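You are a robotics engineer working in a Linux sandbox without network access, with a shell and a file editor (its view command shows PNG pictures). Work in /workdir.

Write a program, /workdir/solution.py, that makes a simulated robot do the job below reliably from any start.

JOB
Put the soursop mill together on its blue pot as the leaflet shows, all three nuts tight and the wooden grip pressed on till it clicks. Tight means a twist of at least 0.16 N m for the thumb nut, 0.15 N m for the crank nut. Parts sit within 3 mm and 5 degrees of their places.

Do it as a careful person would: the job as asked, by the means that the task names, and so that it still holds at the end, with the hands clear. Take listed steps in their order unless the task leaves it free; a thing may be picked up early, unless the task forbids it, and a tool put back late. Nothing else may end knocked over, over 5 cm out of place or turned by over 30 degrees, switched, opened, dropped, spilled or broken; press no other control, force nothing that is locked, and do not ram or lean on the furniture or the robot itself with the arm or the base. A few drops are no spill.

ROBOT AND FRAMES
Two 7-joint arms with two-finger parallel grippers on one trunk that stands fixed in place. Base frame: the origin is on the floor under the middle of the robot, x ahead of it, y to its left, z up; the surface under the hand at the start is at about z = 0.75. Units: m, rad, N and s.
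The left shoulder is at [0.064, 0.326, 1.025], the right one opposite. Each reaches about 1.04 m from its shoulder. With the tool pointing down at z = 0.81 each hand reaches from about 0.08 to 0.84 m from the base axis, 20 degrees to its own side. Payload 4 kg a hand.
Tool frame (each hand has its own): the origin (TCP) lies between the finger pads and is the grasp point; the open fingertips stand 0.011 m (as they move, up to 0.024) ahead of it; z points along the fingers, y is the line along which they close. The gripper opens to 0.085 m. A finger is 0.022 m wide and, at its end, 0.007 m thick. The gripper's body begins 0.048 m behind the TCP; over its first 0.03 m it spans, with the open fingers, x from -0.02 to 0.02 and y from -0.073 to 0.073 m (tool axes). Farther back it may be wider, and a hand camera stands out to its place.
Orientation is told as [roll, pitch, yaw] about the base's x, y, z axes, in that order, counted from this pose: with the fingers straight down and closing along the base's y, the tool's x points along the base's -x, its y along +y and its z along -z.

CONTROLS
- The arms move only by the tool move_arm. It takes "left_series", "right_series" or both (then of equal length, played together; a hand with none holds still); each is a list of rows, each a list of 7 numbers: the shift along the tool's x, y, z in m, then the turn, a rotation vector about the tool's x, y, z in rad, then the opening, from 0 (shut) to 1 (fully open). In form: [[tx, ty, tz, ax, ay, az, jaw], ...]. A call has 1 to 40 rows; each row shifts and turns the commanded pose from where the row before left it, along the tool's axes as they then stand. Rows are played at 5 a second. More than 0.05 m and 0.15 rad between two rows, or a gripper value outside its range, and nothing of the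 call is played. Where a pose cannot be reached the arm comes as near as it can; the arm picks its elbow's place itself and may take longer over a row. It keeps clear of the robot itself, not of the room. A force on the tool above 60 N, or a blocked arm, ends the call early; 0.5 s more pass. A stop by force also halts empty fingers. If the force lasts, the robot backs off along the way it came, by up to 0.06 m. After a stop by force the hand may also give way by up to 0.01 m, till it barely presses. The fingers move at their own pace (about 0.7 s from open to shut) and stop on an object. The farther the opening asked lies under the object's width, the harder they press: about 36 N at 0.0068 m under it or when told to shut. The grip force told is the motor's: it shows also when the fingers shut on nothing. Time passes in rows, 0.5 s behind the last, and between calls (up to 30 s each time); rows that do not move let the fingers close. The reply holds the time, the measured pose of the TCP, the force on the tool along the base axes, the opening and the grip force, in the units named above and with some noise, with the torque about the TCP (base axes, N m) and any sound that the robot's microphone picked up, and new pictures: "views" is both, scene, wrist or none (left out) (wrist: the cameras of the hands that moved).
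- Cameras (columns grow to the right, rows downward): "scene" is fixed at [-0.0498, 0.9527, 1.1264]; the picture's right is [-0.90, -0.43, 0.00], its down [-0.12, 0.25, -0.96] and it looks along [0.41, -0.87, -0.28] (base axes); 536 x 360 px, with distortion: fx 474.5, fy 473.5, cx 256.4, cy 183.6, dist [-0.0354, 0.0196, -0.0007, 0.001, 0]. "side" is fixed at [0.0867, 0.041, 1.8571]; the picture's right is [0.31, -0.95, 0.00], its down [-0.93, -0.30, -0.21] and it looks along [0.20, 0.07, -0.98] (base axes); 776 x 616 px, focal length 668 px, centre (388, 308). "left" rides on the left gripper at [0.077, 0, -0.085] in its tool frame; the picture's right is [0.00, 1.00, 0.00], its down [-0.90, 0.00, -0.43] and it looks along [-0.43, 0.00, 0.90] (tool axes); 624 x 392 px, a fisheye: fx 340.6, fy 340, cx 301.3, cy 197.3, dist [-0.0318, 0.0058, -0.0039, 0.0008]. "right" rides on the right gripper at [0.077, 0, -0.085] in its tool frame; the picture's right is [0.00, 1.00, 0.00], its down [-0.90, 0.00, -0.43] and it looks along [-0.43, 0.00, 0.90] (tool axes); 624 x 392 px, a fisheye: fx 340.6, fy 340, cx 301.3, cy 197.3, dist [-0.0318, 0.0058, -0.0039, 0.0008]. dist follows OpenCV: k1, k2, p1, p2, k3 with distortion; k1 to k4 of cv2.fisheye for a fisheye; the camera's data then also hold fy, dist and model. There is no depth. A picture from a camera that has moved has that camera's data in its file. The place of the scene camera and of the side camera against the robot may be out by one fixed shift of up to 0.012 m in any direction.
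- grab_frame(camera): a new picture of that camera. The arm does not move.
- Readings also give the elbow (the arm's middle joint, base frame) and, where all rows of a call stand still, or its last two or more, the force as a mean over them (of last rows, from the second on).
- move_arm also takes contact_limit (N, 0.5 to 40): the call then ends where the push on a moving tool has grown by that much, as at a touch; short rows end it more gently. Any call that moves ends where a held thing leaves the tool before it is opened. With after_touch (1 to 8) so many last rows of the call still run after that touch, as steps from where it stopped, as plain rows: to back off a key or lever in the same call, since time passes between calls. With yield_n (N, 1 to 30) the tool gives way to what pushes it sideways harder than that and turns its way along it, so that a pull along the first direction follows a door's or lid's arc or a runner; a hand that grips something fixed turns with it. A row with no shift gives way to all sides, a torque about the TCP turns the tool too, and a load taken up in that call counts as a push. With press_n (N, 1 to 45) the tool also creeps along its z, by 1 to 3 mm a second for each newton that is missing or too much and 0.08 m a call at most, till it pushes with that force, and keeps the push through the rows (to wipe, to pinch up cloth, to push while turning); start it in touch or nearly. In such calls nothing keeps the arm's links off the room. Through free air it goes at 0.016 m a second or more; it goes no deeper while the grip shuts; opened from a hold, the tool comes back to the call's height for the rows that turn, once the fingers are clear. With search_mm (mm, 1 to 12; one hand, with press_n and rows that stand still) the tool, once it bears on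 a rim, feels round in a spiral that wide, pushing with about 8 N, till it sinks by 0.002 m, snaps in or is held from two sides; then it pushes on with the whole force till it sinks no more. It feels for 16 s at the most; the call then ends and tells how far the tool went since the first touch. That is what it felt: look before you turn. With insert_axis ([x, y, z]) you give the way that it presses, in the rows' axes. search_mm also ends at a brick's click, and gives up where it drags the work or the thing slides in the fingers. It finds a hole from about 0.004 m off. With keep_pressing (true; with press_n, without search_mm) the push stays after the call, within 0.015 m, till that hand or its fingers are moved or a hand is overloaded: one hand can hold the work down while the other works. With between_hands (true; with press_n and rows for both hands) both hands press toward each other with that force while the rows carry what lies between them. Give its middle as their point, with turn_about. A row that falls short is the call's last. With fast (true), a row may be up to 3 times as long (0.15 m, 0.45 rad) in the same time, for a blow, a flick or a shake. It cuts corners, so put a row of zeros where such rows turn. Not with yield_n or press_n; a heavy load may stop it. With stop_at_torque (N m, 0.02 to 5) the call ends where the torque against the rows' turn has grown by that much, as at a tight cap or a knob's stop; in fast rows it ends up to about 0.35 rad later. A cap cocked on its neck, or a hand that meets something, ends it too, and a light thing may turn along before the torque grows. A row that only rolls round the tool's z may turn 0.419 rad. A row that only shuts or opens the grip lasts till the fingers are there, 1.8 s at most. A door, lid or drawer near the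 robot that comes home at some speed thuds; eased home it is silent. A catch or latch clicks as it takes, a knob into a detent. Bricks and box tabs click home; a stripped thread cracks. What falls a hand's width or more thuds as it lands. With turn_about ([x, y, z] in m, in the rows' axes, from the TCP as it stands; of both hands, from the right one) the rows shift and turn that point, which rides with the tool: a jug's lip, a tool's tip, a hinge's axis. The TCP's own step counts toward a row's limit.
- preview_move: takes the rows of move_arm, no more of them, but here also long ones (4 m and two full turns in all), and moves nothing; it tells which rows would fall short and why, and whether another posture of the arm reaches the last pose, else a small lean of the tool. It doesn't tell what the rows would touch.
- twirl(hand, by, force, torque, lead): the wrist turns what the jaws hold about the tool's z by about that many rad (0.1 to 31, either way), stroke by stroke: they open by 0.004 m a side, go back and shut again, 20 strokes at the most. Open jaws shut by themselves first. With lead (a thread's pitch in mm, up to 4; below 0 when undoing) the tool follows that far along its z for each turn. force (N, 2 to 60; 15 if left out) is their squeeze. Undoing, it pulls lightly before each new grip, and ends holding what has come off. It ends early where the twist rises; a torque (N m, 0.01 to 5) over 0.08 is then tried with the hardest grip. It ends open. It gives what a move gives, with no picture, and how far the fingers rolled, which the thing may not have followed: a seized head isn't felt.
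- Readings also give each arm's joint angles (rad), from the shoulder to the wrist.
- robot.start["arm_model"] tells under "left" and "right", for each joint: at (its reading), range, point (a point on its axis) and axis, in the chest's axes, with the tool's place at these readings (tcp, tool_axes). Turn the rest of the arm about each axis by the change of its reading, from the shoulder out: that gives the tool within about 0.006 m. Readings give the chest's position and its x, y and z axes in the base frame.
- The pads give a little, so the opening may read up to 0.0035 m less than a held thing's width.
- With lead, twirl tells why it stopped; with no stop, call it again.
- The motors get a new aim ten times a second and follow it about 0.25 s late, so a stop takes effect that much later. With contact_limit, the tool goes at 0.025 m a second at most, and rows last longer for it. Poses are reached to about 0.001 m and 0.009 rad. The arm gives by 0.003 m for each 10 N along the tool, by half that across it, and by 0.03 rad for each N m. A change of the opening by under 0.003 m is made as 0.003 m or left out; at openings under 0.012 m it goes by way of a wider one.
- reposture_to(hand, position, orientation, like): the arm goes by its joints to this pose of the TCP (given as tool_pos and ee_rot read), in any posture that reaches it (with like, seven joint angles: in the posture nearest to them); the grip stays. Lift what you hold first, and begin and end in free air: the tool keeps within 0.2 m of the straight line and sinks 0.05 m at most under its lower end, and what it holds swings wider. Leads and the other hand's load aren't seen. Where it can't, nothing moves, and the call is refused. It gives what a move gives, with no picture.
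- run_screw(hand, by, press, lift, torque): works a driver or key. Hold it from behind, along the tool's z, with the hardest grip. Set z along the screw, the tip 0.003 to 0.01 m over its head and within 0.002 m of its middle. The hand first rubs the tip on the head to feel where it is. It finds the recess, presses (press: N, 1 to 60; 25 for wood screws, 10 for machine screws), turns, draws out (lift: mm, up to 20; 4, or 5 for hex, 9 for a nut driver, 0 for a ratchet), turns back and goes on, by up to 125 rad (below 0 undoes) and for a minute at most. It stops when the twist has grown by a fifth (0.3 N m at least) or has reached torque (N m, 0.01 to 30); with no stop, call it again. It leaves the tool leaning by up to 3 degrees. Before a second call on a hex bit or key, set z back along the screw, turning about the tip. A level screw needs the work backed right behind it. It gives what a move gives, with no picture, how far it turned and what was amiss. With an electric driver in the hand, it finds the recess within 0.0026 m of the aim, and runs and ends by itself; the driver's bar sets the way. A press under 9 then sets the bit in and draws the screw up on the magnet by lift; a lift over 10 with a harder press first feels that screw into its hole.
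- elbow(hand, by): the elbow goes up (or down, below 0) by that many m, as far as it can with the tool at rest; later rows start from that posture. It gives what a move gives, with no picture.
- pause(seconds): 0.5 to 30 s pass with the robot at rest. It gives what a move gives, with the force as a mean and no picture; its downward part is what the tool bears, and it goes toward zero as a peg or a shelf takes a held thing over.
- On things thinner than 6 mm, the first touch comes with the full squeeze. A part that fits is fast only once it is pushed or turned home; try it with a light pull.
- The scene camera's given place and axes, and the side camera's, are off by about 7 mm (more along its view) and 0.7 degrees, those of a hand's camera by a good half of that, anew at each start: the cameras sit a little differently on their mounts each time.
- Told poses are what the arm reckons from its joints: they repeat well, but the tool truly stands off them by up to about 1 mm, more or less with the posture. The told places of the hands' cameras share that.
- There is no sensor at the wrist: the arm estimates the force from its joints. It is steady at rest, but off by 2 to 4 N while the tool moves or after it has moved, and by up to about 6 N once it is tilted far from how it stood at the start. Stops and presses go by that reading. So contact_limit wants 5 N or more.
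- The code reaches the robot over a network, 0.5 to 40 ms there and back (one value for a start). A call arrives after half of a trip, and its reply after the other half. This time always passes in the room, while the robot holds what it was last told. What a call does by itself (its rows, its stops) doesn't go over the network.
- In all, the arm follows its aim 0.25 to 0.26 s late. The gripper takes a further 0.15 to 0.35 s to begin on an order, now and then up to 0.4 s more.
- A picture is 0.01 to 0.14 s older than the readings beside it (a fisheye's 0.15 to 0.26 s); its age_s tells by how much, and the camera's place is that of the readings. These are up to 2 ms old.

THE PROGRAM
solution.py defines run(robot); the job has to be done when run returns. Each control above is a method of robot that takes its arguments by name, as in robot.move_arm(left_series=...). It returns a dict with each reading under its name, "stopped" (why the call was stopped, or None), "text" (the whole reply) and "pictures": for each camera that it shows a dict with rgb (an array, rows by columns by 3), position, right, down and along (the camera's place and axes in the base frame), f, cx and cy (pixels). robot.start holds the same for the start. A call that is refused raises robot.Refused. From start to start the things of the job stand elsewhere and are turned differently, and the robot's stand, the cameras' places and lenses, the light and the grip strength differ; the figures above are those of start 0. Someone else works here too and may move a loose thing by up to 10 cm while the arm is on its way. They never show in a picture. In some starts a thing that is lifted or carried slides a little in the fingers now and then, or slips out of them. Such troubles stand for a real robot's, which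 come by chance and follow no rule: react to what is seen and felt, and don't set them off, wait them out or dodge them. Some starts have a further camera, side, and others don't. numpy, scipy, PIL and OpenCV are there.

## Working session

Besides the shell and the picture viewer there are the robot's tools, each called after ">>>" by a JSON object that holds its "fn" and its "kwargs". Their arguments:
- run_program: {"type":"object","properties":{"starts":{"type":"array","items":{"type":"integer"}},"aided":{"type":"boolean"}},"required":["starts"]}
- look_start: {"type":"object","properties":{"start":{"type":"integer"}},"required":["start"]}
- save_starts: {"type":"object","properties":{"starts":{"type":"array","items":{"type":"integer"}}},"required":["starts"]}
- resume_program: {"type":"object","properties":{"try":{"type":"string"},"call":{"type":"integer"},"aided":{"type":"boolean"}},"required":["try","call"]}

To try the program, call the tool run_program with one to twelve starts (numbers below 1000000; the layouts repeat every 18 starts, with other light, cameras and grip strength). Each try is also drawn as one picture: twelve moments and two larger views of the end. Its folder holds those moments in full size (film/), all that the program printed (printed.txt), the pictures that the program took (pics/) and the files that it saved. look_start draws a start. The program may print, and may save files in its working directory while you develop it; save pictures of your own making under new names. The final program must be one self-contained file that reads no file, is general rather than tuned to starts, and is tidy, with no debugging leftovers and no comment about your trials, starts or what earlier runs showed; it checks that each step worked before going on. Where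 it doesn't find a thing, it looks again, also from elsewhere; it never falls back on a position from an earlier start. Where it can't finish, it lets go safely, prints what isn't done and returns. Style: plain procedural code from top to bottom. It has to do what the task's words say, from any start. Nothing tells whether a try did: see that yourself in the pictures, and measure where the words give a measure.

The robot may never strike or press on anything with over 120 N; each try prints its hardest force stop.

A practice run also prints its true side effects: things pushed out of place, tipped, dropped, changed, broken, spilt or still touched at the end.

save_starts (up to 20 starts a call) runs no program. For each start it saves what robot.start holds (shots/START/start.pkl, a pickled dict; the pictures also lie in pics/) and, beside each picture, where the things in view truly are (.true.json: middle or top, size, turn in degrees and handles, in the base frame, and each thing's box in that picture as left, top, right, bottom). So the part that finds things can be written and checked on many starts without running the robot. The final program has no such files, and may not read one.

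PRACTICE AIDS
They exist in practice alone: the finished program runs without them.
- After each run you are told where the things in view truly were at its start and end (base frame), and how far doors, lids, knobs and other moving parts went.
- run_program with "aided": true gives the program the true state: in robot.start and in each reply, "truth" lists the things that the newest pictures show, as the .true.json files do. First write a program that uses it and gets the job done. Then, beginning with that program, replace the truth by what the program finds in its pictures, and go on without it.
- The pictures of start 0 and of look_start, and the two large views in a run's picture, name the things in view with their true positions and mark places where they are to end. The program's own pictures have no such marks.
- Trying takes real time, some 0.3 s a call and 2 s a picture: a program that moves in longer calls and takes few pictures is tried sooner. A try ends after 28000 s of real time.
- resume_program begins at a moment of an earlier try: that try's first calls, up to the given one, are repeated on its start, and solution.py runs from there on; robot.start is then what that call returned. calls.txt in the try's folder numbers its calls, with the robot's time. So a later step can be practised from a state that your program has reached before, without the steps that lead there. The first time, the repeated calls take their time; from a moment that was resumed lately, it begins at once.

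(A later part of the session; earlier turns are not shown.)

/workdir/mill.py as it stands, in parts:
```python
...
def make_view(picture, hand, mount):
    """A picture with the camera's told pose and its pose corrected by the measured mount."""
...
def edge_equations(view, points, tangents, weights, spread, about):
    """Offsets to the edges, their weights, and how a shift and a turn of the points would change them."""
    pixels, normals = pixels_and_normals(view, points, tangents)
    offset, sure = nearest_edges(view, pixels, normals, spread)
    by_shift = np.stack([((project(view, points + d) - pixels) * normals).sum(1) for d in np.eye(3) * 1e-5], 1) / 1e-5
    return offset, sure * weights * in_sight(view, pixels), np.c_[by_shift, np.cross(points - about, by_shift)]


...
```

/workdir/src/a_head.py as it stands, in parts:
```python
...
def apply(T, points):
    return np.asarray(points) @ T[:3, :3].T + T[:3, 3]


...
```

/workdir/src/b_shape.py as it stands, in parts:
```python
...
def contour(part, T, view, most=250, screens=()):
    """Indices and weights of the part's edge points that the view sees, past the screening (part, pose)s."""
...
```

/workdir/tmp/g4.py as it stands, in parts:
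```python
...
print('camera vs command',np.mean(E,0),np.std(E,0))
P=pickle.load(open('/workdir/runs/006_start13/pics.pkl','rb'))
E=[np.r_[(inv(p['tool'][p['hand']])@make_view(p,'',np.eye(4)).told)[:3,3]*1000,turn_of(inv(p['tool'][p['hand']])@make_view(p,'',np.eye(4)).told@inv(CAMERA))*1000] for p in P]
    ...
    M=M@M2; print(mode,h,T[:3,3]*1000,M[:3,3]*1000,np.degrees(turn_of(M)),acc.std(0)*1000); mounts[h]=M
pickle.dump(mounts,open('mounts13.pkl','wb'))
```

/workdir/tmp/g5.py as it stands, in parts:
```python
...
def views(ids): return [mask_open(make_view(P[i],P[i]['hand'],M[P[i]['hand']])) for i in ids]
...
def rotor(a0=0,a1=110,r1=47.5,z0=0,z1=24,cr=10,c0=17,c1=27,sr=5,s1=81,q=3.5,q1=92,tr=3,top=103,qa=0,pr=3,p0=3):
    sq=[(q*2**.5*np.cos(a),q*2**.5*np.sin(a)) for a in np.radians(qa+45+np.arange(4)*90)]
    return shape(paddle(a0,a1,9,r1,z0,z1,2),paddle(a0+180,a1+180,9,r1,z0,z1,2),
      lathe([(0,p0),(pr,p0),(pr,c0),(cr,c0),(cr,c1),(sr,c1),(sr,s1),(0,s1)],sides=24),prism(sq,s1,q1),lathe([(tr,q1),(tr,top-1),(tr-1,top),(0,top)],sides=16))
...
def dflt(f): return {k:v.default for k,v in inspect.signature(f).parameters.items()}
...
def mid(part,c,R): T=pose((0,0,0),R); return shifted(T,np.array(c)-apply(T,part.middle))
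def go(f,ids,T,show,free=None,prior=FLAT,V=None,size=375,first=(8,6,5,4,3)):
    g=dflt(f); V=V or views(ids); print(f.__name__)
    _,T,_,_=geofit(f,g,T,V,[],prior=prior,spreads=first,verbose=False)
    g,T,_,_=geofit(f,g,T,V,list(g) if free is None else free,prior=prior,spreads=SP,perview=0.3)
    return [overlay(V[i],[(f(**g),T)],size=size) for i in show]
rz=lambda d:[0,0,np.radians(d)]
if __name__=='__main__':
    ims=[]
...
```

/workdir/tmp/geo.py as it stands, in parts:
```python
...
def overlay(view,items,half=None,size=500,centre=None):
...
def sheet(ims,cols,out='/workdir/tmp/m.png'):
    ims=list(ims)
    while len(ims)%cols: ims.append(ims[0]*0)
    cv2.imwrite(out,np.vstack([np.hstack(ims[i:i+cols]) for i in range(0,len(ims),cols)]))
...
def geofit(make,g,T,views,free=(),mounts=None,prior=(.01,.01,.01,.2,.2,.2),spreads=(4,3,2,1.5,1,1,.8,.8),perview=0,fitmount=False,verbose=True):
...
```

View /workdir/tmp/m.png

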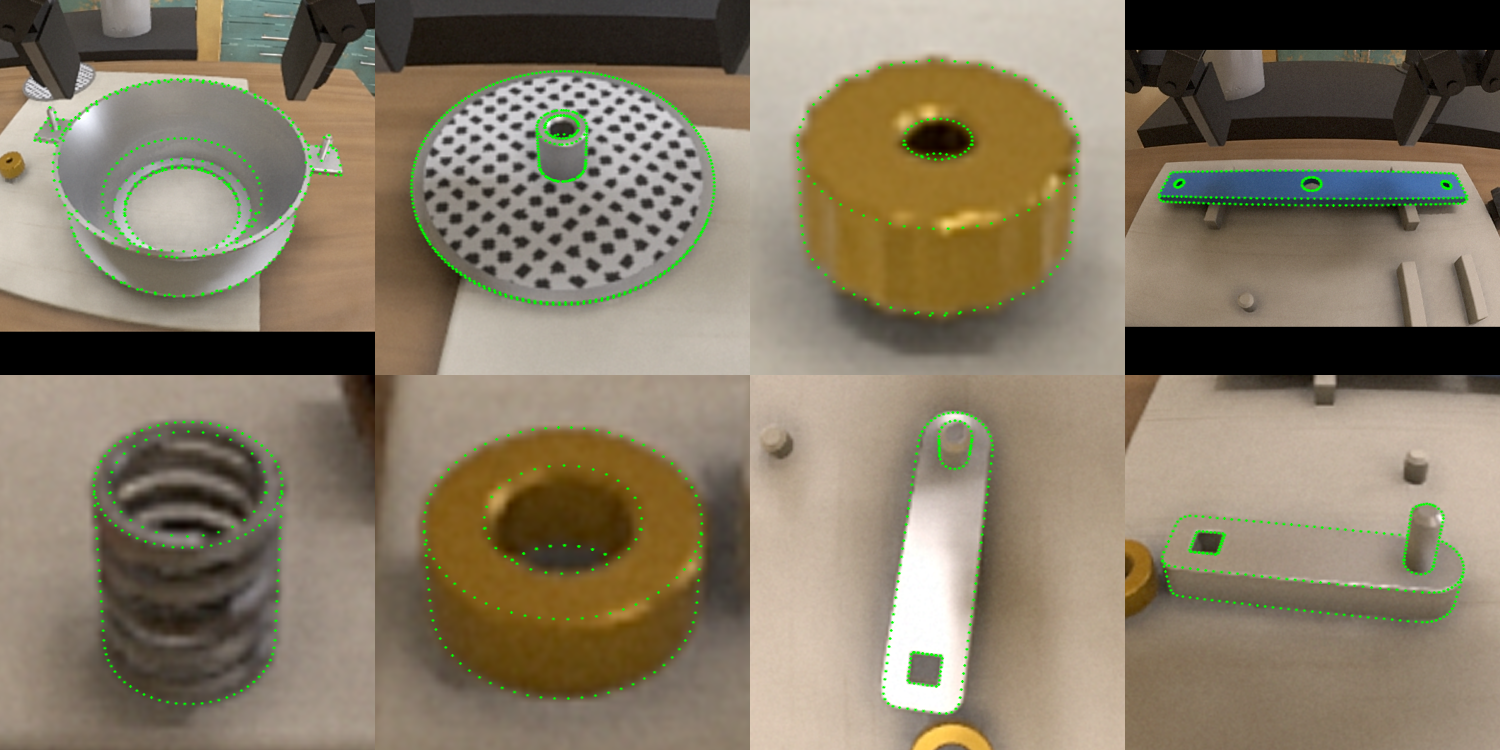

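```bash
cd /workdir/tmp; cat > g6.py <<'E'
from g5 import *
import itertools
def score(part,T,V,sp=1.2):
    s=0
    for v in V:
        i,w=contour(part,T,v,150); o,w2,J=edge_equations(v,apply(T,part.points[i]),part.tangents[i]@T[:3,:3].T,w,sp,T[:3,3]); s+=w2.sum()/w.sum()
    return s/len(V)
def best(f,c,tilts,V,spins=(0,),azs=range(0,360,30),g=None):
    part=f(**(g or dflt(f))); R=[]
    for t,a,s in itertools.product(tilts,azs,spins):
        T=mid(part,c,Rotation.from_euler('ZYZ',[a,t,s-a],degrees=True).as_matrix()); R.append((score(part,T,V,4),T))
    R.sort(key=lambda x:-x[0]); out=[]
    for _,T in R[:5]:
        _,T,_,_=geofit(f,g or dflt(f),T,V,[],spreads=(6,5,4,3,2),verbose=False); out.append((score(part,T,V),T))
    return max(out,key=lambda x:x[0])[1]
FREE=(.01,.01,.01,.2,.2,.2)
if __name__=='__main__':
    ims=[]
    P2=pickle.load(open('/workdir/runs/006_start13/pics.pkl','rb')); M2=pickle.load(open('mounts13.pkl','rb'))
    V=[]
    for i in (21,22,23,24):
        p=P2[i]; v=make_view(p,p['hand'],M2[p['hand']]); v.pose=P2[22]['tool']['right']@inv(p['tool']['right'])@v.pose; V.append(v)
    c=apply(P2[22]['tool']['right'],[0,0,0.024+0.815-0.8095])
    T=best(rotor,c,[0],V,range(0,180,10),[0])
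    g=dflt(rotor); g,T,_,_=geofit(rotor,g,T,V,['a1','r1','z1','cr','c0','c1','sr','pr','p0'],spreads=(6,5,4,4,3,3,2,2,1.5,1,1),perview=1.5)
    ims+=[overlay(v,[(rotor(**g),T)],size=375) for v in V[1:]]
    V=views(range(49,59)); T=best(rotor,[.551,-.277,.808],[15],V[:10:3],range(0,180,15),g=g)
    g,T,_,_=geofit(rotor,g,T,V,[k for k in g if k not in('a0','z0','pr','p0','c0')],spreads=(4,4,3,3,2,2,1.5,1,1,1),perview=.3)
    ims+=[overlay(V[i],[(rotor(**g),T)],size=375) for i in(6,)]
    V=views(range(80,86)); T=best(cnut,[.318,-.064,.762],[42],V,(0,20,40)); ims+=go(cnut,0,T,[3,4],prior=FREE,V=V,first=(2,),free=['r','d','z','z2','r2','z3','s'])
    V=views(range(86,92)); T=best(grip,[.524,-.142,.771],[85],V); ims+=go(grip,0,T,[1,3],prior=FREE,V=V,first=(2,))
    sheet(ims,4)
E
time python3 g6.py | grep -v rms
```

```text
pos [ 459.337 -200.667  969.869] tilt 0.7 yaw 5.22 {'a1': 108.68, 'r1': 46.05, 'z1': 21.85, 'cr': 9.92, 'c0': 14.59, 'c1': 24.49, 'sr': 4.88, 'pr': 3.59, 'p0': 3.21}
pos [ 563.289 -281.565  758.653] tilt 14.91 yaw 69.42 {'a1': 108.77, 'r1': 46.02, 'z1': 21.67, 'cr': 9.97, 'c1': 24.39, 'sr': 4.91, 's1': 79.65, 'q': 3.25, 'q1': 91.14, 'tr': 2.86, 'top': 102.02, 'qa': -0.77}
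cnut
pos [316.834 -69.213 756.113] tilt 42.19 yaw 15.68 {'r': 14.63, 'd': 1.81, 'z': 5.27, 'z2': 12.63, 'r2': 12.96, 'z3': 15.92, 's': 7.49}
grip
pos [ 531.315 -162.186  769.318] tilt 85.15 yaw 19.32 {'r': 10.74, 'z1': 19.94, 'r1': 13.37, 'z2': 28.77, 'r2': 12.92, 'z3': 36.88, 'r3': 5.74, 'z4': 41.71, 'h': 41.7, 'ri': 5.54}
real	0m9.808s
user	0m10.990s
sys	0m0.347s
```

View /workdir/tmp/m.png

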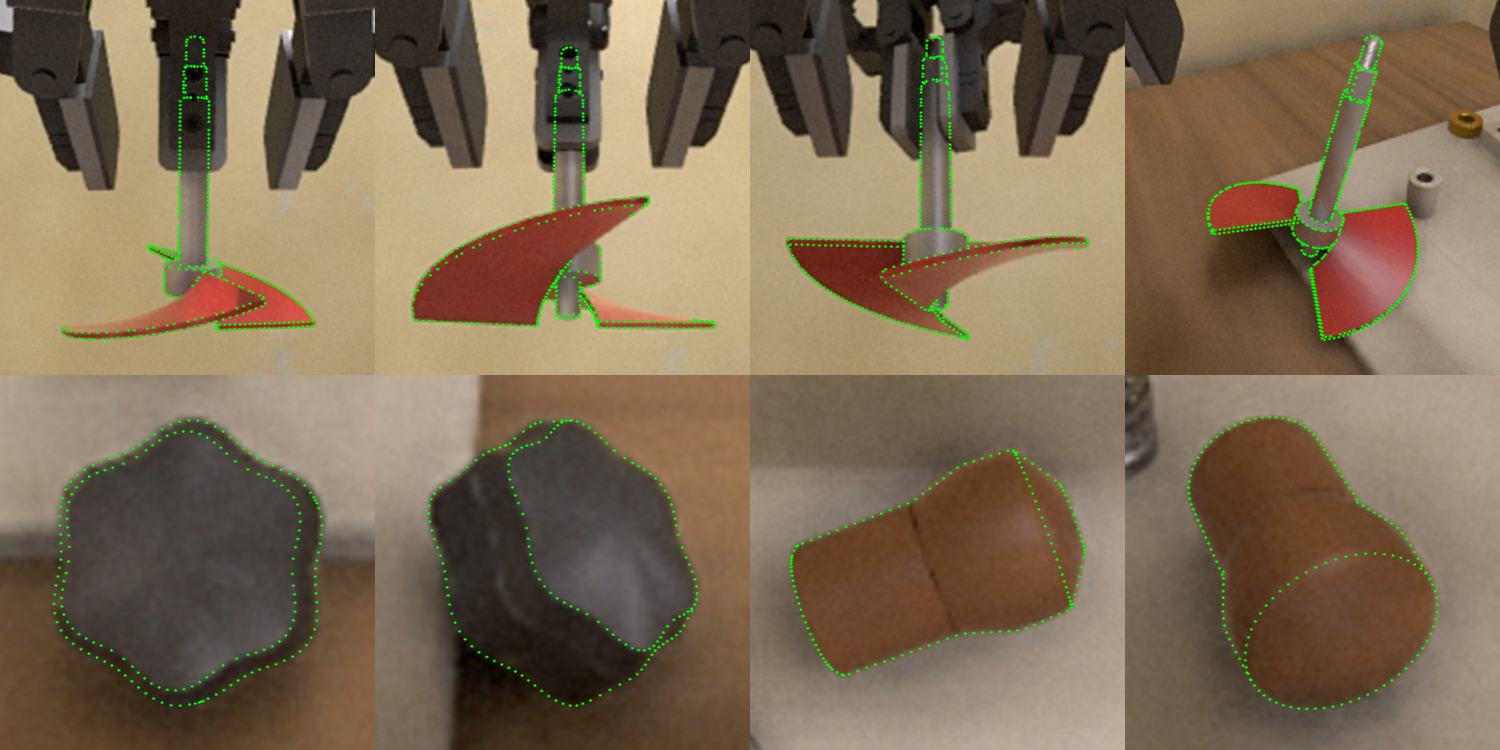

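```bash
cd /workdir && ls && cat build.py && wc -l src/*.py && cat src/a_head.py src/b_shape.py src/c_parts.py src/d_vision.py
```

```text
__pycache__
build.py
lib0.py
lib1.py
lib2.py
mill.py
pics
runs
shots
solution.py
src
start0
tmp
import glob,sys
def text(): return ''.join(open(f).read() for f in sorted(glob.glob('/workdir/src/*.py'))).rstrip()+'\n'
if __name__=='__main__':
    open('/workdir/mill.py','w').write(text())
    if len(sys.argv)>1: open('/workdir/solution.py','w').write(text()+(open(sys.argv[1]).read() if sys.argv[1]!='final' else ''))
   88 src/a_head.py
   95 src/b_shape.py
    3 src/c_parts.py
   72 src/d_vision.py
  277 src/f_arm.py
  535 total
"""Assemble the soursop mill on its blue pot, in the order of the leaflet.

Parts are found with the hand cameras: colour and outline give a first guess, then the edges of a
3-D model are fitted to several views. A pose is a 4 x 4 matrix; units are m, rad, N and s.
"""
from types import SimpleNamespace

import cv2
import numpy as np
from scipy import ndimage
from scipy.spatial import cKDTree
from scipy.spatial.transform import Rotation

MM = 0.001
TABLE = 0.750
BOARD = 0.758
UP = np.array([0.0, 0.0, 1.0])
HANDS = ("left", "right")

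S = SimpleNamespace()  # the robot, its last readings and what is known of the room


class Trouble(Exception):
    """A step did not work."""


# ---------------------------------------------------------------- poses

def unit(v):
    v = np.asarray(v, float)
    return v / (np.linalg.norm(v, axis=-1, keepdims=True) + 1e-12)


def wrap(angle, period=2 * np.pi):
    return (angle + period / 2) % period - period / 2


def heading(angle):
    return np.array([np.cos(angle), np.sin(angle), 0.0])


def azimuth(v):
    return np.arctan2(v[1], v[0])


def pose(position=(0, 0, 0), turn=(0, 0, 0)):
    """A pose from a position and a rotation vector or matrix."""
    T = np.eye(4)
    turn = np.array(turn, float)
    T[:3, :3] = turn if turn.ndim == 2 else cv2.Rodrigues(turn)[0]
    T[:3, 3] = position
    return T


def inv(T):
    return pose(-T[:3, :3].T @ T[:3, 3], T[:3, :3].T)


def apply(T, points):
    return np.asarray(points) @ T[:3, :3].T + T[:3, 3]


def turn_of(T):
    return Rotation.from_matrix(T[:3, :3]).as_rotvec()


def shifted(T, by):
    return pose(T[:3, 3] + by, T[:3, :3])


def turned(T, turn, about):
    """T turned about a point of the base frame."""
    return pose(about, turn) @ pose(-np.asarray(about)) @ T


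def tilt(T):
    return np.arccos(np.clip(T[2, 2], -1, 1))


def levelled(T):
    """T with its z axis set upright by the shortest turn."""
    return turned(T, unit(np.cross(T[:3, 2], UP)) * tilt(T), T[:3, 3])


def gap(A, B):
    return np.linalg.norm(A[:3, 3] - B[:3, 3])


# ---------------------------------------------------------------- shapes, given in mm

def loft(rings, closed=True):
    """A skin over a stack of rings: its triangles, and points on its edges with the normals beside them."""
    v = np.array(rings, float) * MM
    if closed:
        v = np.concatenate([v, v[:, :1]], 1)
    a, b, c, d = v[:-1, :-1], v[:-1, 1:], v[1:, 1:], v[1:, :-1]
    normal = unit(np.cross(c - a, d - b))
    across = np.concatenate([-normal[:1], normal, -normal[-1:]], 0)
    along = np.concatenate([normal[:, -1:], normal, normal[:, :1]] if closed
                           else [-normal[:, :1], normal, -normal[:, -1:]], 1)
    last = -1 if closed else None
    start, end, n1, n2 = (np.vstack([x.reshape(-1, 3) for x in pair]) for pair in (
        (v[:, :-1], v[:-1, :last]), (v[:, 1:], v[1:, :last]),
        (across[:-1], along[:, :-1][:, :last]), (across[1:], along[:, 1:][:, :last])))
    length = np.linalg.norm(end - start, axis=1)
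    count = np.ceil(length / (0.0012 + 0.012 * np.ptp(v[..., 0])) - 1e-3).astype(int)
    edge = np.repeat(np.arange(len(count)), count)
    share = (np.arange(len(edge)) - np.repeat(np.cumsum(count) - count, count) + 0.5) / count[edge]
    triangles = np.concatenate([np.stack([a, b, c], 2), np.stack([a, c, d], 2)]).reshape(-1, 3, 3)
    return dict(triangles=triangles, points=start[edge] + (end - start)[edge] * share[:, None],
                tangents=unit(end - start)[edge], n1=n1[edge], n2=n2[edge], weights=length[edge] / count[edge])


def lathe(profile, x=0.0, sides=32, lobes=0):
    """A turned body. The profile (r, z) runs up the outside; a third number gives the depth of the lobes."""
    a = np.arange(sides) * 2 * np.pi / sides
    rings = []
    for r, z, *depth in profile:
        radius = r - sum(depth) * (1 - np.cos(lobes * a)) / 2
        rings.append(np.c_[x + radius * np.cos(a), radius * np.sin(a), np.full(sides, z)])
    return loft(rings)


def prism(outline, low, high):
    """A convex, anticlockwise outline drawn up from low to high."""
    outline = np.array(outline, float)
    middle = outline * 0 + outline.mean(0)
    return loft([np.c_[xy, np.full(len(xy), z)]
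                 for xy, z in ((middle, low), (outline, low), (outline, high), (middle, high))])


def box(x0, x1, y0, y1, low, high):
    return prism([(x0, y0), (x1, y0), (x1, y1), (x0, y1)], low, high)


def arc(x, y, r, start, end, count=8):
    return [(x + r * np.cos(a), y + r * np.sin(a)) for a in np.radians(np.linspace(start, end, count))]


def shape(*skins, **facts):
    """A part made of skins."""
    part = SimpleNamespace(**{key: np.concatenate([s[key] for s in skins]) for key in skins[0]}, **facts)
    t = part.triangles
    normals = np.cross(t[:, 1] - t[:, 0], t[:, 2] - t[:, 0])
    real = np.linalg.norm(normals, axis=1) > 1e-12
    part.triangles, part.normals = t[real], normals[real]
    part.sharp = (part.n1 * part.n2).sum(1) < 0.7
    part.middle = (part.points.min(0) + part.points.max(0)) / 2
    part.radius = np.linalg.norm(part.points - part.middle, axis=1).max()
    part.cloud = part.points[np.unique(np.round(part.points / (0.002 + part.radius / 30)), axis=0, return_index=True)[1]]
    return part


def hidden(part, eye, points):
    """Which points the part hides from the eye; all in the part's frame."""
    front = ((eye - part.triangles[:, 0]) * part.normals).sum(1) > 0
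    a, b, c = (part.triangles[front] - eye).astype(np.float32).transpose(1, 0, 2)
    rays = (points - eye).astype(np.float32)
    rays *= 1 - 0.0012 / np.linalg.norm(rays, axis=1, keepdims=True)
    n = part.normals[front].astype(np.float32)
    hit = rays @ n.T < (a * n).sum(1)
    for p, q in ((a, b), (b, c), (c, a)):
        hit &= rays @ np.cross(p, q).T <= 0
    return hit.any(1)


def contour(part, T, view, most=250, screens=()):
    """Indices and weights of the part's edge points that the view sees, past the screening (part, pose)s."""
    eye = apply(inv(T), view.pose[:3, 3])
    rays = unit(eye - part.points)
    f1, f2 = (rays * part.n1).sum(1) > 0, (rays * part.n2).sum(1) > 0
    weights = part.weights * np.linalg.norm(np.cross(rays, part.tangents), axis=1) * np.where(f1 != f2, 1.0, 0.6)
    index = np.flatnonzero((f1 != f2) | (part.sharp & f1))
    total = np.cumsum(weights[index])
    index, count = np.unique(index[np.searchsorted(total, (np.arange(most) + 0.5) * total[-1] / most)],
                             return_counts=True)
    seen = ~hidden(part, eye, part.points[index])
    for other, place in screens:
        back = inv(place)
        seen &= ~hidden(other, apply(back, view.pose[:3, 3]), apply(back @ T, part.points[index]))
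    return index[seen], count[seen] / most


PARTS = {}


# ---------------------------------------------------------------- pictures

def make_view(picture, hand, mount):
    """A picture with the camera's told pose and its pose corrected by the measured mount."""
    axes = np.c_[picture["right"], picture["down"], picture["along"]]
    told = pose(picture["position"], Rotation.from_matrix(axes).as_matrix())
    rgb = picture["rgb"].astype(np.float32)
    return SimpleNamespace(hand=hand, told=told, pose=told @ mount, rgb=rgb, smooth=cv2.GaussianBlur(rgb, (0, 0), 0.6),
                           focal=np.array([picture["f"], picture.get("fy", picture["f"])]),
                           centre=np.array([picture["cx"], picture["cy"]]), dist=np.array(picture["dist"])[:4],
                           usable=np.ones(rgb.shape[:2], np.uint8), response=None)


def project(view, points):
    p = (points - view.pose[:3, 3]) @ view.pose[:3, :3]
    r = np.hypot(p[..., 0], p[..., 1]) + 1e-12
    angle = np.minimum(np.arctan2(r, p[..., 2]), 1.4)
    bent = angle * np.polyval([*view.dist[::-1], 1.0], angle ** 2)
    return p[..., :2] * (bent / r)[..., None] * view.focal + view.centre


def rays_of(view, pixels):
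    p = (np.asarray(pixels, float) - view.centre) / view.focal
    bent = angle = np.hypot(p[..., 0], p[..., 1]) + 1e-12
    for _ in range(5):
        angle = bent / np.polyval([*view.dist[::-1], 1.0], angle ** 2)
    return np.concatenate([p * (np.sin(angle) / bent)[..., None], np.cos(angle)[..., None]], -1) @ view.pose[:3, :3].T


def sample(image, pixels, mode=cv2.INTER_LINEAR):
    """The image's values at an array of pixels; zero outside it."""
    flat = pixels.reshape(-1, 2).astype(np.float32)
    rows = np.resize(flat, (-(-len(flat) // 1024), 1024, 2))
    values = cv2.remap(image, rows, None, mode).reshape(-1, *image.shape[2:])
    return values[:len(flat)].reshape(*pixels.shape[:-1], *image.shape[2:])


def in_sight(view, pixels):
    return sample(view.usable, pixels, cv2.INTER_NEAREST) > 0


def pixels_and_normals(view, points, tangents):
    pixels = project(view, points)
    along = unit(project(view, points + tangents * 1e-4) - pixels)
    return pixels, np.stack([along[..., 1], -along[..., 0]], -1)


def nearest_edges(view, pixels, normals, spread):
    """How far along each normal the likeliest edge lies, and how sure that is (0 to 1)."""
    steps = np.arange(-np.ceil(2.5 * spread + 1), np.ceil(2.5 * spread + 1) + 0.1, 0.5)
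    line = pixels[:, None] + steps[:, None] * normals[:, None]
    side = 1.2 * normals[:, None, ::-1] * [1, -1]
    colour = (sample(view.smooth, line - side) + sample(view.smooth, line) + sample(view.smooth, line + side)) / 3
    slope = np.linalg.norm(colour[:, 2:] - colour[:, :-2], axis=2)
    before, here, after = slope[:, :-2], slope[:, 1:-1], slope[:, 2:]
    offset = steps[2:-2] + 0.25 * (after - before) / np.maximum(2 * here - before - after, 1e-3)
    contrast = here / (colour[:, 2:-2].mean(2) + 40)
    strength = contrast ** 2 / (contrast ** 2 + 0.08 ** 2) * (1 + np.minimum(contrast, 0.5)) / 1.5
    peak = (here > before) & (here >= after) & in_sight(view, line[:, 2:-2])
    likely = np.where(peak, strength * np.exp(-0.5 * np.minimum((offset / spread) ** 2, 50)), 0)
    best = likely.argmax(1)[:, None]
    return (np.take_along_axis(np.where(peak, offset, 0), best, 1)[:, 0], np.take_along_axis(likely, best, 1)[:, 0])


def edge_equations(view, points, tangents, weights, spread, about):
    """Offsets to the edges, their weights, and how a shift and a turn of the points would change them."""
    pixels, normals = pixels_and_normals(view, points, tangents)
    offset, sure = nearest_edges(view, pixels, normals, spread)
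    by_shift = np.stack([((project(view, points + d) - pixels) * normals).sum(1) for d in np.eye(3) * 1e-5], 1) / 1e-5
    return offset, sure * weights * in_sight(view, pixels), np.c_[by_shift, np.cross(points - about, by_shift)]
```

```bash
cd /workdir && cat src/f_arm.py && cat solution.py
```

```text
# ---------------------------------------------------------------- arms

DOWN = pose(turn=(0, np.pi, 0))
OPEN = 0.085
CAMERA = pose([0.077, 0, -0.0845], [[0, -0.9033, -0.429], [1, 0, 0], [0, -0.429, 0.9033]])


def note(reply):
    S.now.update(reply)
    return reply


def reading(hand, name):
    return np.array(S.now[f"{hand}_{name}"], float)


def tool(hand):
    """The measured pose of the TCP."""
    turn = Rotation.from_euler("xyz", reading(hand, "ee_rot")).as_matrix()
    return pose(reading(hand, "tool_pos"), turn @ DOWN[:3, :3])


def down_at(position, yaw=np.pi):
    return pose(position, UP * yaw) @ DOWN


def reach_of_tips(width):
    """How far the fingertips stand ahead of the TCP at this opening."""
    return np.sqrt(0.05715 ** 2 - (width / 2 - 0.0049) ** 2) - 0.0321


def forward(hand, joints):
    """The tool's pose, and a point and the direction of each joint's axis."""
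    model = S.arms[hand]
    R, t = np.eye(3), np.zeros(3)
    points, axes = [], []
    for axis, point, change in zip(model["axis"], model["point"], joints - model["at"]):
        points.append(R @ point + t)
        axes.append(R @ axis)
        R = R @ cv2.Rodrigues(axis * change)[0]
        t = points[-1] - R @ point
    chest = np.array(S.now["chest position"])
    return pose(R @ model["tcp"] + t + chest, R @ model["tool_axes"].T), np.array(points) + chest, np.array(axes)


def solve_joints(hand, goal, joints, free=np.ones(7)):
    """The joint angles that reach the goal with the least change, or None."""
    for _ in range(20):
        T, points, axes = forward(hand, joints)
        error = np.r_[goal[:3, 3] - T[:3, 3], 0.3 * turn_of(goal @ inv(T))]
        if np.abs(error).max() < 2e-4:
            return joints
        J = np.c_[np.cross(axes, T[:3, 3] - points), 0.3 * axes].T * free
        step = J.T @ np.linalg.solve(J @ J.T + 2e-5 * np.eye(6), error)
        joints = joints + step * min(1.0, 0.6 / np.abs(step).max())
    return None


def allowed(hand, joints, margin=0.08):
    """Within the joints' ranges, with the elbow high and the links off the wall."""
    low, high = S.arms[hand]["range"].T
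    if joints is None or (joints < low + margin).any() or (joints > high - margin).any():
        return False
    points = forward(hand, joints)[1]
    return points[3:, 1].min() > S.wall + 0.075 and points[3:6, 2].min() > TABLE + 0.15


def posture(hand, goal):
    """(strain, joints) of an easy elbow-up posture for the goal, or None."""
    shoulder = forward(hand, S.arms[hand]["at"])[1][1]
    wrist = apply(goal, [0, 0, -0.3094]) - shoulder
    if not 0.25 < np.linalg.norm(wrist) < 0.7325:
        return None
    best = None
    for swivel in (0.0, 0.5, -0.5, 1.0, -1.0):
        if best and best[0] < abs(swivel) + 0.3:
            break
        seed = np.array([azimuth(wrist) * S.arms[hand]["axis"][0, 2], 0.6, swivel, 1.4, 0.0, 1.1, 0.0])
        seed[6] = -turn_of(inv(forward(hand, seed)[0]) @ goal)[2]
        found = solve_joints(hand, goal, seed, np.array([1, 1, 0, 1, 1, 1, 1]))
        if found is None:
            continue
        for joints in (wrap(found), wrap(found * [1, 1, 1, 1, 1, -1, 1] + [0, 0, 0, 0, np.pi, 0, np.pi])):
            strain = (abs(swivel) + 0.5 * abs(joints[4]) + 4 * max(0, 0.35 - abs(joints[5]))
                      + 2 * max(0, abs(joints[6]) - 2.4) + 2 * max(0, 0.45 - joints[3]))
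            if allowed(hand, joints) and (best is None or strain < best[0]):
                best = (strain, joints)
    return best


def between(A, B, count):
    """Even steps from A (left out) to B."""
    turn = turn_of(B @ inv(A))
    return [shifted(turned(A, turn * s, A[:3, 3]), (B[:3, 3] - A[:3, 3]) * s) for s in np.arange(1, count + 1) / count]


def step_count(A, B, shift=0.04, turn=0.13):
    return int(max(1, np.ceil(gap(A, B) / shift), np.ceil(np.linalg.norm(turn_of(inv(A) @ B)) / turn)))


def follow(hand, joints, goal):
    """The joints at the end of a straight move to the goal, or None if the arm cannot keep to it."""
    start = forward(hand, joints)[0]
    for T in between(start, goal, step_count(start, goal, 0.06, 0.3)):
        joints = solve_joints(hand, T, joints)
        if not allowed(hand, joints, 0.04):
            return None
    return joints


# ---------------------------------------------------------------- keeping clear

def hand_boxes(width):
    """Boxes (low corner, high corner) around the half of the hand with y > 0, in the tool's frame."""
    y, tip = width / 2 / MM, reach_of_tips(width) / MM
    return MM * np.array([
        [[-11, y, tip - 38], [11, y + 7.5, tip]],
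        [[-11, y, tip - 38], [11, y + 14, tip - 10]],
        [[-19, y, tip - 55], [19, y + 28, tip - 32]],
        [[-20, y * 0.8, -70], [20, max(y + 33, 54), tip - 52]],
        [[-20, 0, -100], [20, 64 + y / 4.5, -48]],
        [[-44, 0, -320], [44, 44, -70]],
        [[55, 0, -125], [100, 20, -66]],
        [[0, 0, -180], [95, 50, -120]]])


def corners(boxes):
    pick = np.array([[i, j, k] for i in (0, 1) for j in (0, 1) for k in (0, 1)])
    half = boxes[:, pick, [0, 1, 2]].reshape(-1, 3)
    return np.r_[half, half * [1, -1, 1]]


def floor_under(points):
    """The height of the table, or of a board, under each point."""
    height = np.full(len(points), TABLE)
    for name in ("left board", "right board"):
        if name in S.places:
            height[(np.abs(apply(inv(S.places[name]), points)[:, :2]) < [0.158, 0.138]).all(1)] = BOARD
    return height


def obstacles(*left_out):
    """Points on all the things whose places are known."""
    clouds = [apply(T, PARTS[name].cloud) for name, T in S.places.items() if name not in left_out]
    return np.vstack(clouds + [np.zeros((1, 3))])


def distance_to_hand(T, width, points):
    local = apply(inv(T), points)
    local = local[(np.abs(local[:, :2]) < 0.15).all(1) & (local[:, 2] < 0.08)]
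    local[:, 1] = np.abs(local[:, 1])
    boxes = hand_boxes(width)
    outside = np.maximum(np.maximum(boxes[:, None, 0] - local, local - boxes[:, None, 1]), 0)
    return np.sqrt((outside ** 2).sum(2).min(initial=0.05 ** 2))


def clearance(T, width, points):
    """The least distance from the hand at T to the points, the wall and the table."""
    outer = apply(T, corners(hand_boxes(width)))
    return min(distance_to_hand(T, width, points), outer[:, 1].min() - S.wall, (outer[:, 2] - floor_under(outer)).min())


def way_is_clear(hand, poses, margin=0.012):
    """Whether the hand, with what it holds, keeps off everything at each of the poses."""
    points = obstacles()
    name, grasp = S.held[hand] or (None, None)
    for T in poses:
        if clearance(T, S.opening[hand] if name is None else reading(hand, "grip_width"), points) < margin:
            return False
        if name:
            load = apply(T @ grasp, PARTS[name].cloud)
            near = points[(np.abs(points - load.mean(0)) < np.ptp(load, axis=0) + 0.03).all(1)]
            if load[:, 2].min() < BOARD + margin or len(near) and cKDTree(near).query(load[::3])[0].min() < margin:
                return False
    return True


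# ---------------------------------------------------------------- moving

def play(hand, poses, **options):
    """Take the hand through the poses, one row each. Returns why it was stopped, or None."""
    for first in range(0, len(poses), 40):
        rows = []
        for T in poses[first:first + 40]:
            step = inv(S.aim[hand]) @ T
            rows.append([*map(float, step[:3, 3]), *map(float, turn_of(step)), float(S.opening[hand] / OPEN)])
            S.aim[hand] = T
        reply = note(S.robot.move_arm(**{hand + "_series": rows}, views="none", **options))
        if reply["stopped"] or "press_n" in options or "yield_n" in options:
            S.aim[hand] = tool(hand)
        if reply["stopped"]:
            return reply["stopped"]
    return None


def move(hand, goal, step=0.04, **options):
    """A straight move. Returns why it was stopped, or None."""
    return play(hand, between(S.aim[hand], goal, step_count(S.aim[hand], goal, step)), **options)


def rest(seconds=0.5):
    note(S.robot.pause(seconds=seconds))


def move_exactly(hand, goal, step=0.04, within=0.3 * MM):
    """A straight move through free air, corrected until the readings agree with the goal."""
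    for _ in range(4):
        stopped = move(hand, goal, step)
        if stopped:
            raise Trouble(f"the {hand} hand met something: {stopped}")
        rest()
        S.aim[hand] = tool(hand)
        if gap(goal, tool(hand)) < within:
            break


def set_opening(hand, width):
    """Open or shut the fingers; returns the width that they come to."""
    S.opening[hand] = float(np.clip(width, 0, OPEN))
    play(hand, [S.aim[hand]] * 3)
    return float(reading(hand, "grip_width"))


def swing(hand, goal, joints):
    """Go to the goal by the joints."""
    angles = Rotation.from_matrix(goal[:3, :3] @ DOWN[:3, :3]).as_euler("xyz")
    try:
        reply = note(S.robot.reposture_to(hand=hand, position=goal[:3, 3].tolist(), orientation=angles.tolist(),
                                          like=joints.tolist()))
    except S.robot.Refused:
        return False
    S.aim[hand] = tool(hand)
    if reply["stopped"]:
        raise Trouble(f"the {hand} arm met something: {reply['stopped']}")
    return True


def travel(hand, goal):
    """Go to the goal in an easy posture, rising on the way as far as is needed to keep clear."""
    start, here = tool(hand), reading(hand, "joint angles")
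    last = posture(hand, goal)
    if last is None:
        raise Trouble(f"the {hand} hand cannot reach {goal[:3, 3].round(3)}")
    straight = follow(hand, here, goal) if step_count(start, goal) < 14 else None
    if (straight is not None and np.abs(straight - last[1]).max() < 0.4
            and way_is_clear(hand, between(start, goal, 2 * step_count(start, goal))[:-1])):
        return move_exactly(hand, goal, within=3 * MM)
    for height in min(start[2, 3], goal[2, 3]) + np.array([0, 0.03, 0.06, 0.1, 0.14, 0.19, 0.25]):
        raised, over = (shifted(T, UP * max(0, height - T[2, 3])) for T in (start, goal))
        first, second = follow(hand, here, raised), follow(hand, last[1], over)
        if gap(start, raised) < MM:
            first = here
        if first is None or second is None:
            continue
        way = np.linspace(first, second, int(np.abs(second - first).max() / 0.06) + 3)[1:-1]
        if not way_is_clear(hand, [forward(hand, joints)[0] for joints in way]):
            continue
        if gap(start, raised) > MM:
            move_exactly(hand, raised, within=5 * MM)
        if swing(hand, over, second):
            return move_exactly(hand, goal, within=3 * MM) if gap(goal, over) > MM else rest()
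        start, here = tool(hand), reading(hand, "joint angles")
    raise Trouble(f"no clear way for the {hand} hand to {goal[:3, 3].round(3)}")


def begin(robot):
    S.robot, S.now = robot, dict(robot.start)
    S.arms = {hand: {key: np.array(value, float) for key, value in robot.start["arm_model"][hand].items()}
              for hand in HANDS}
    S.aim = {hand: tool(hand) for hand in HANDS}
    S.opening = {hand: OPEN for hand in HANDS}
    S.held = {hand: None for hand in HANDS}
    S.mount = {hand: np.eye(4) for hand in HANDS}
    S.places = {}
    S.wall = -0.49


import sys,pickle; sys.path.insert(0,'/workdir')
from mill import *
np.set_printoptions(precision=3,suppress=True,linewidth=200)
PICS=[]
def snap(h,tag):
    rest(); p=dict(S.robot.grab_frame(camera=h)['pictures'][h]); p.update(tag=tag,hand=h,tool={k:tool(k) for k in HANDS},q=reading(h,'joint angles'),width={k:float(reading(k,'grip_width')) for k in HANDS}); PICS.append(p)
    v=make_view(p,h,np.eye(4)); X=inv(tool(h))@v.told; print(len(PICS)-1,tag,h,X[:3,3]*1000,turn_of(X@inv(CAMERA))*1000)
def camera_at(target,yaw,off,dist):
    T=down_at((0,0,0),yaw)@pose(turn=(0,0.4434-off,0)); C=T@CAMERA
    return shifted(T,target-C[:3,2]*dist-C[:3,3])
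def run(robot):
    begin(robot)
    tr={}
    for t in robot.start['truth']: tr.setdefault(t['name'],[]).append(t)
    c=lambda n,i=0: np.array(tr[n][i]['centre'])
    home={'left':down_at([0.35,0.5,1.06]),'right':down_at([0.35,-0.36,1.06])}
    pot=c('enamel catch pot')+[0,0,0.035]
    for h in HANDS: travel(h,home[h])
    for h in HANDS:
        for yaw,off in ((90,40),(180,40),(270,40),(270,5),(90,5)):
            try: travel(h,camera_at(pot,np.radians(yaw),np.radians(off),0.2)); snap(h,'pot')
            except Trouble as e: print(e)
        travel(h,home[h])
    def show(h,name,pickT,w,centre,dist=0.15):
        o='left' if h=='right' else 'right'; sg=1 if h=='left' else -1
        travel(h,shifted(pickT,UP*0.12)); set_opening(h,w)
        move_exactly(h,shifted(pickT,UP*0.05)); snap(h,name+' before')
        move_exactly(h,pickT,0.01); print(name,'pick err',(tool(h)[:3,3]-pickT[:3,3])*1000)
        print('width',set_opening(h,0),S.now[h+'_gripper_force'])
        move_exactly(h,shifted(pickT,UP*0.15),0.02,0.003); snap(h,name+' held')
        local=apply(inv(pickT),centre)
        spot=np.array([0.46,sg*0.2,1.0])
        T=down_at((0,0,0),sg*np.pi/2+np.pi*(name=='x')); T=shifted(T,spot-apply(T,local))
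        T=down_at((0,0,0),np.pi); T=shifted(T,spot-apply(T,local))
        travel(h,T); print('force',reading(h,'wrist_force'))
        for off in (80,110):
            travel(o,camera_at(spot,-sg*np.pi/2*-1,np.radians(off),dist)); snap(o,name+' side')
        move_exactly(h,turned(T,UP*1.2,spot),within=0.003); snap(o,name+' side')
        move(o,shifted(tool(o),[0,-sg*0.1,0.03])); travel(o,home[o])
        travel(h,shifted(pickT,UP*0.12)); move(h,shifted(pickT,UP*0.0005),0.01); set_opening(h,w); move(h,shifted(pickT,UP*0.12))
    def top(p,ztip,w,yaw=np.pi): return down_at([p[0],p[1],ztip+reach_of_tips(w)],yaw)
    jobs=[('left','nut',top(c('thumb nut'),0.766,0.025),0.045,c('thumb nut'),0.15),
          ('left','sieve',top(c('sieve disc'),0.765,0.015),0.04,c('sieve disc'),0.17),
          ('right','rotor',top(c('red paddle rotor'),0.815,0.01),0.04,c('red paddle rotor')-[0,0,0.02],0.17),
          ('right','bush',top(c('brass bush'),0.760,0.022),0.04,c('brass bush'),0.15),
          ('right','cnut',top(c('crank nut'),0.767,0.028),0.048,c('crank nut'),0.15),
          ('right','crank',top(c('crank arm'),0.760,0.02,np.radians(tr['crank arm'][0]['yaw'])),0.04,c('crank arm'),0.16)]
    hp=c('mill hopper'); 
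    jobs.append(('left','hopper',top(hp+[0,-0.074,0],0.803,0.008),0.03,hp-[0,0,0.02],0.24))
    for j in jobs:
        try: show(*j)
        except Trouble as e: print('TROUBLE',j[1],e); break
    pickle.dump(PICS,open('pics.pkl','wb'))
```

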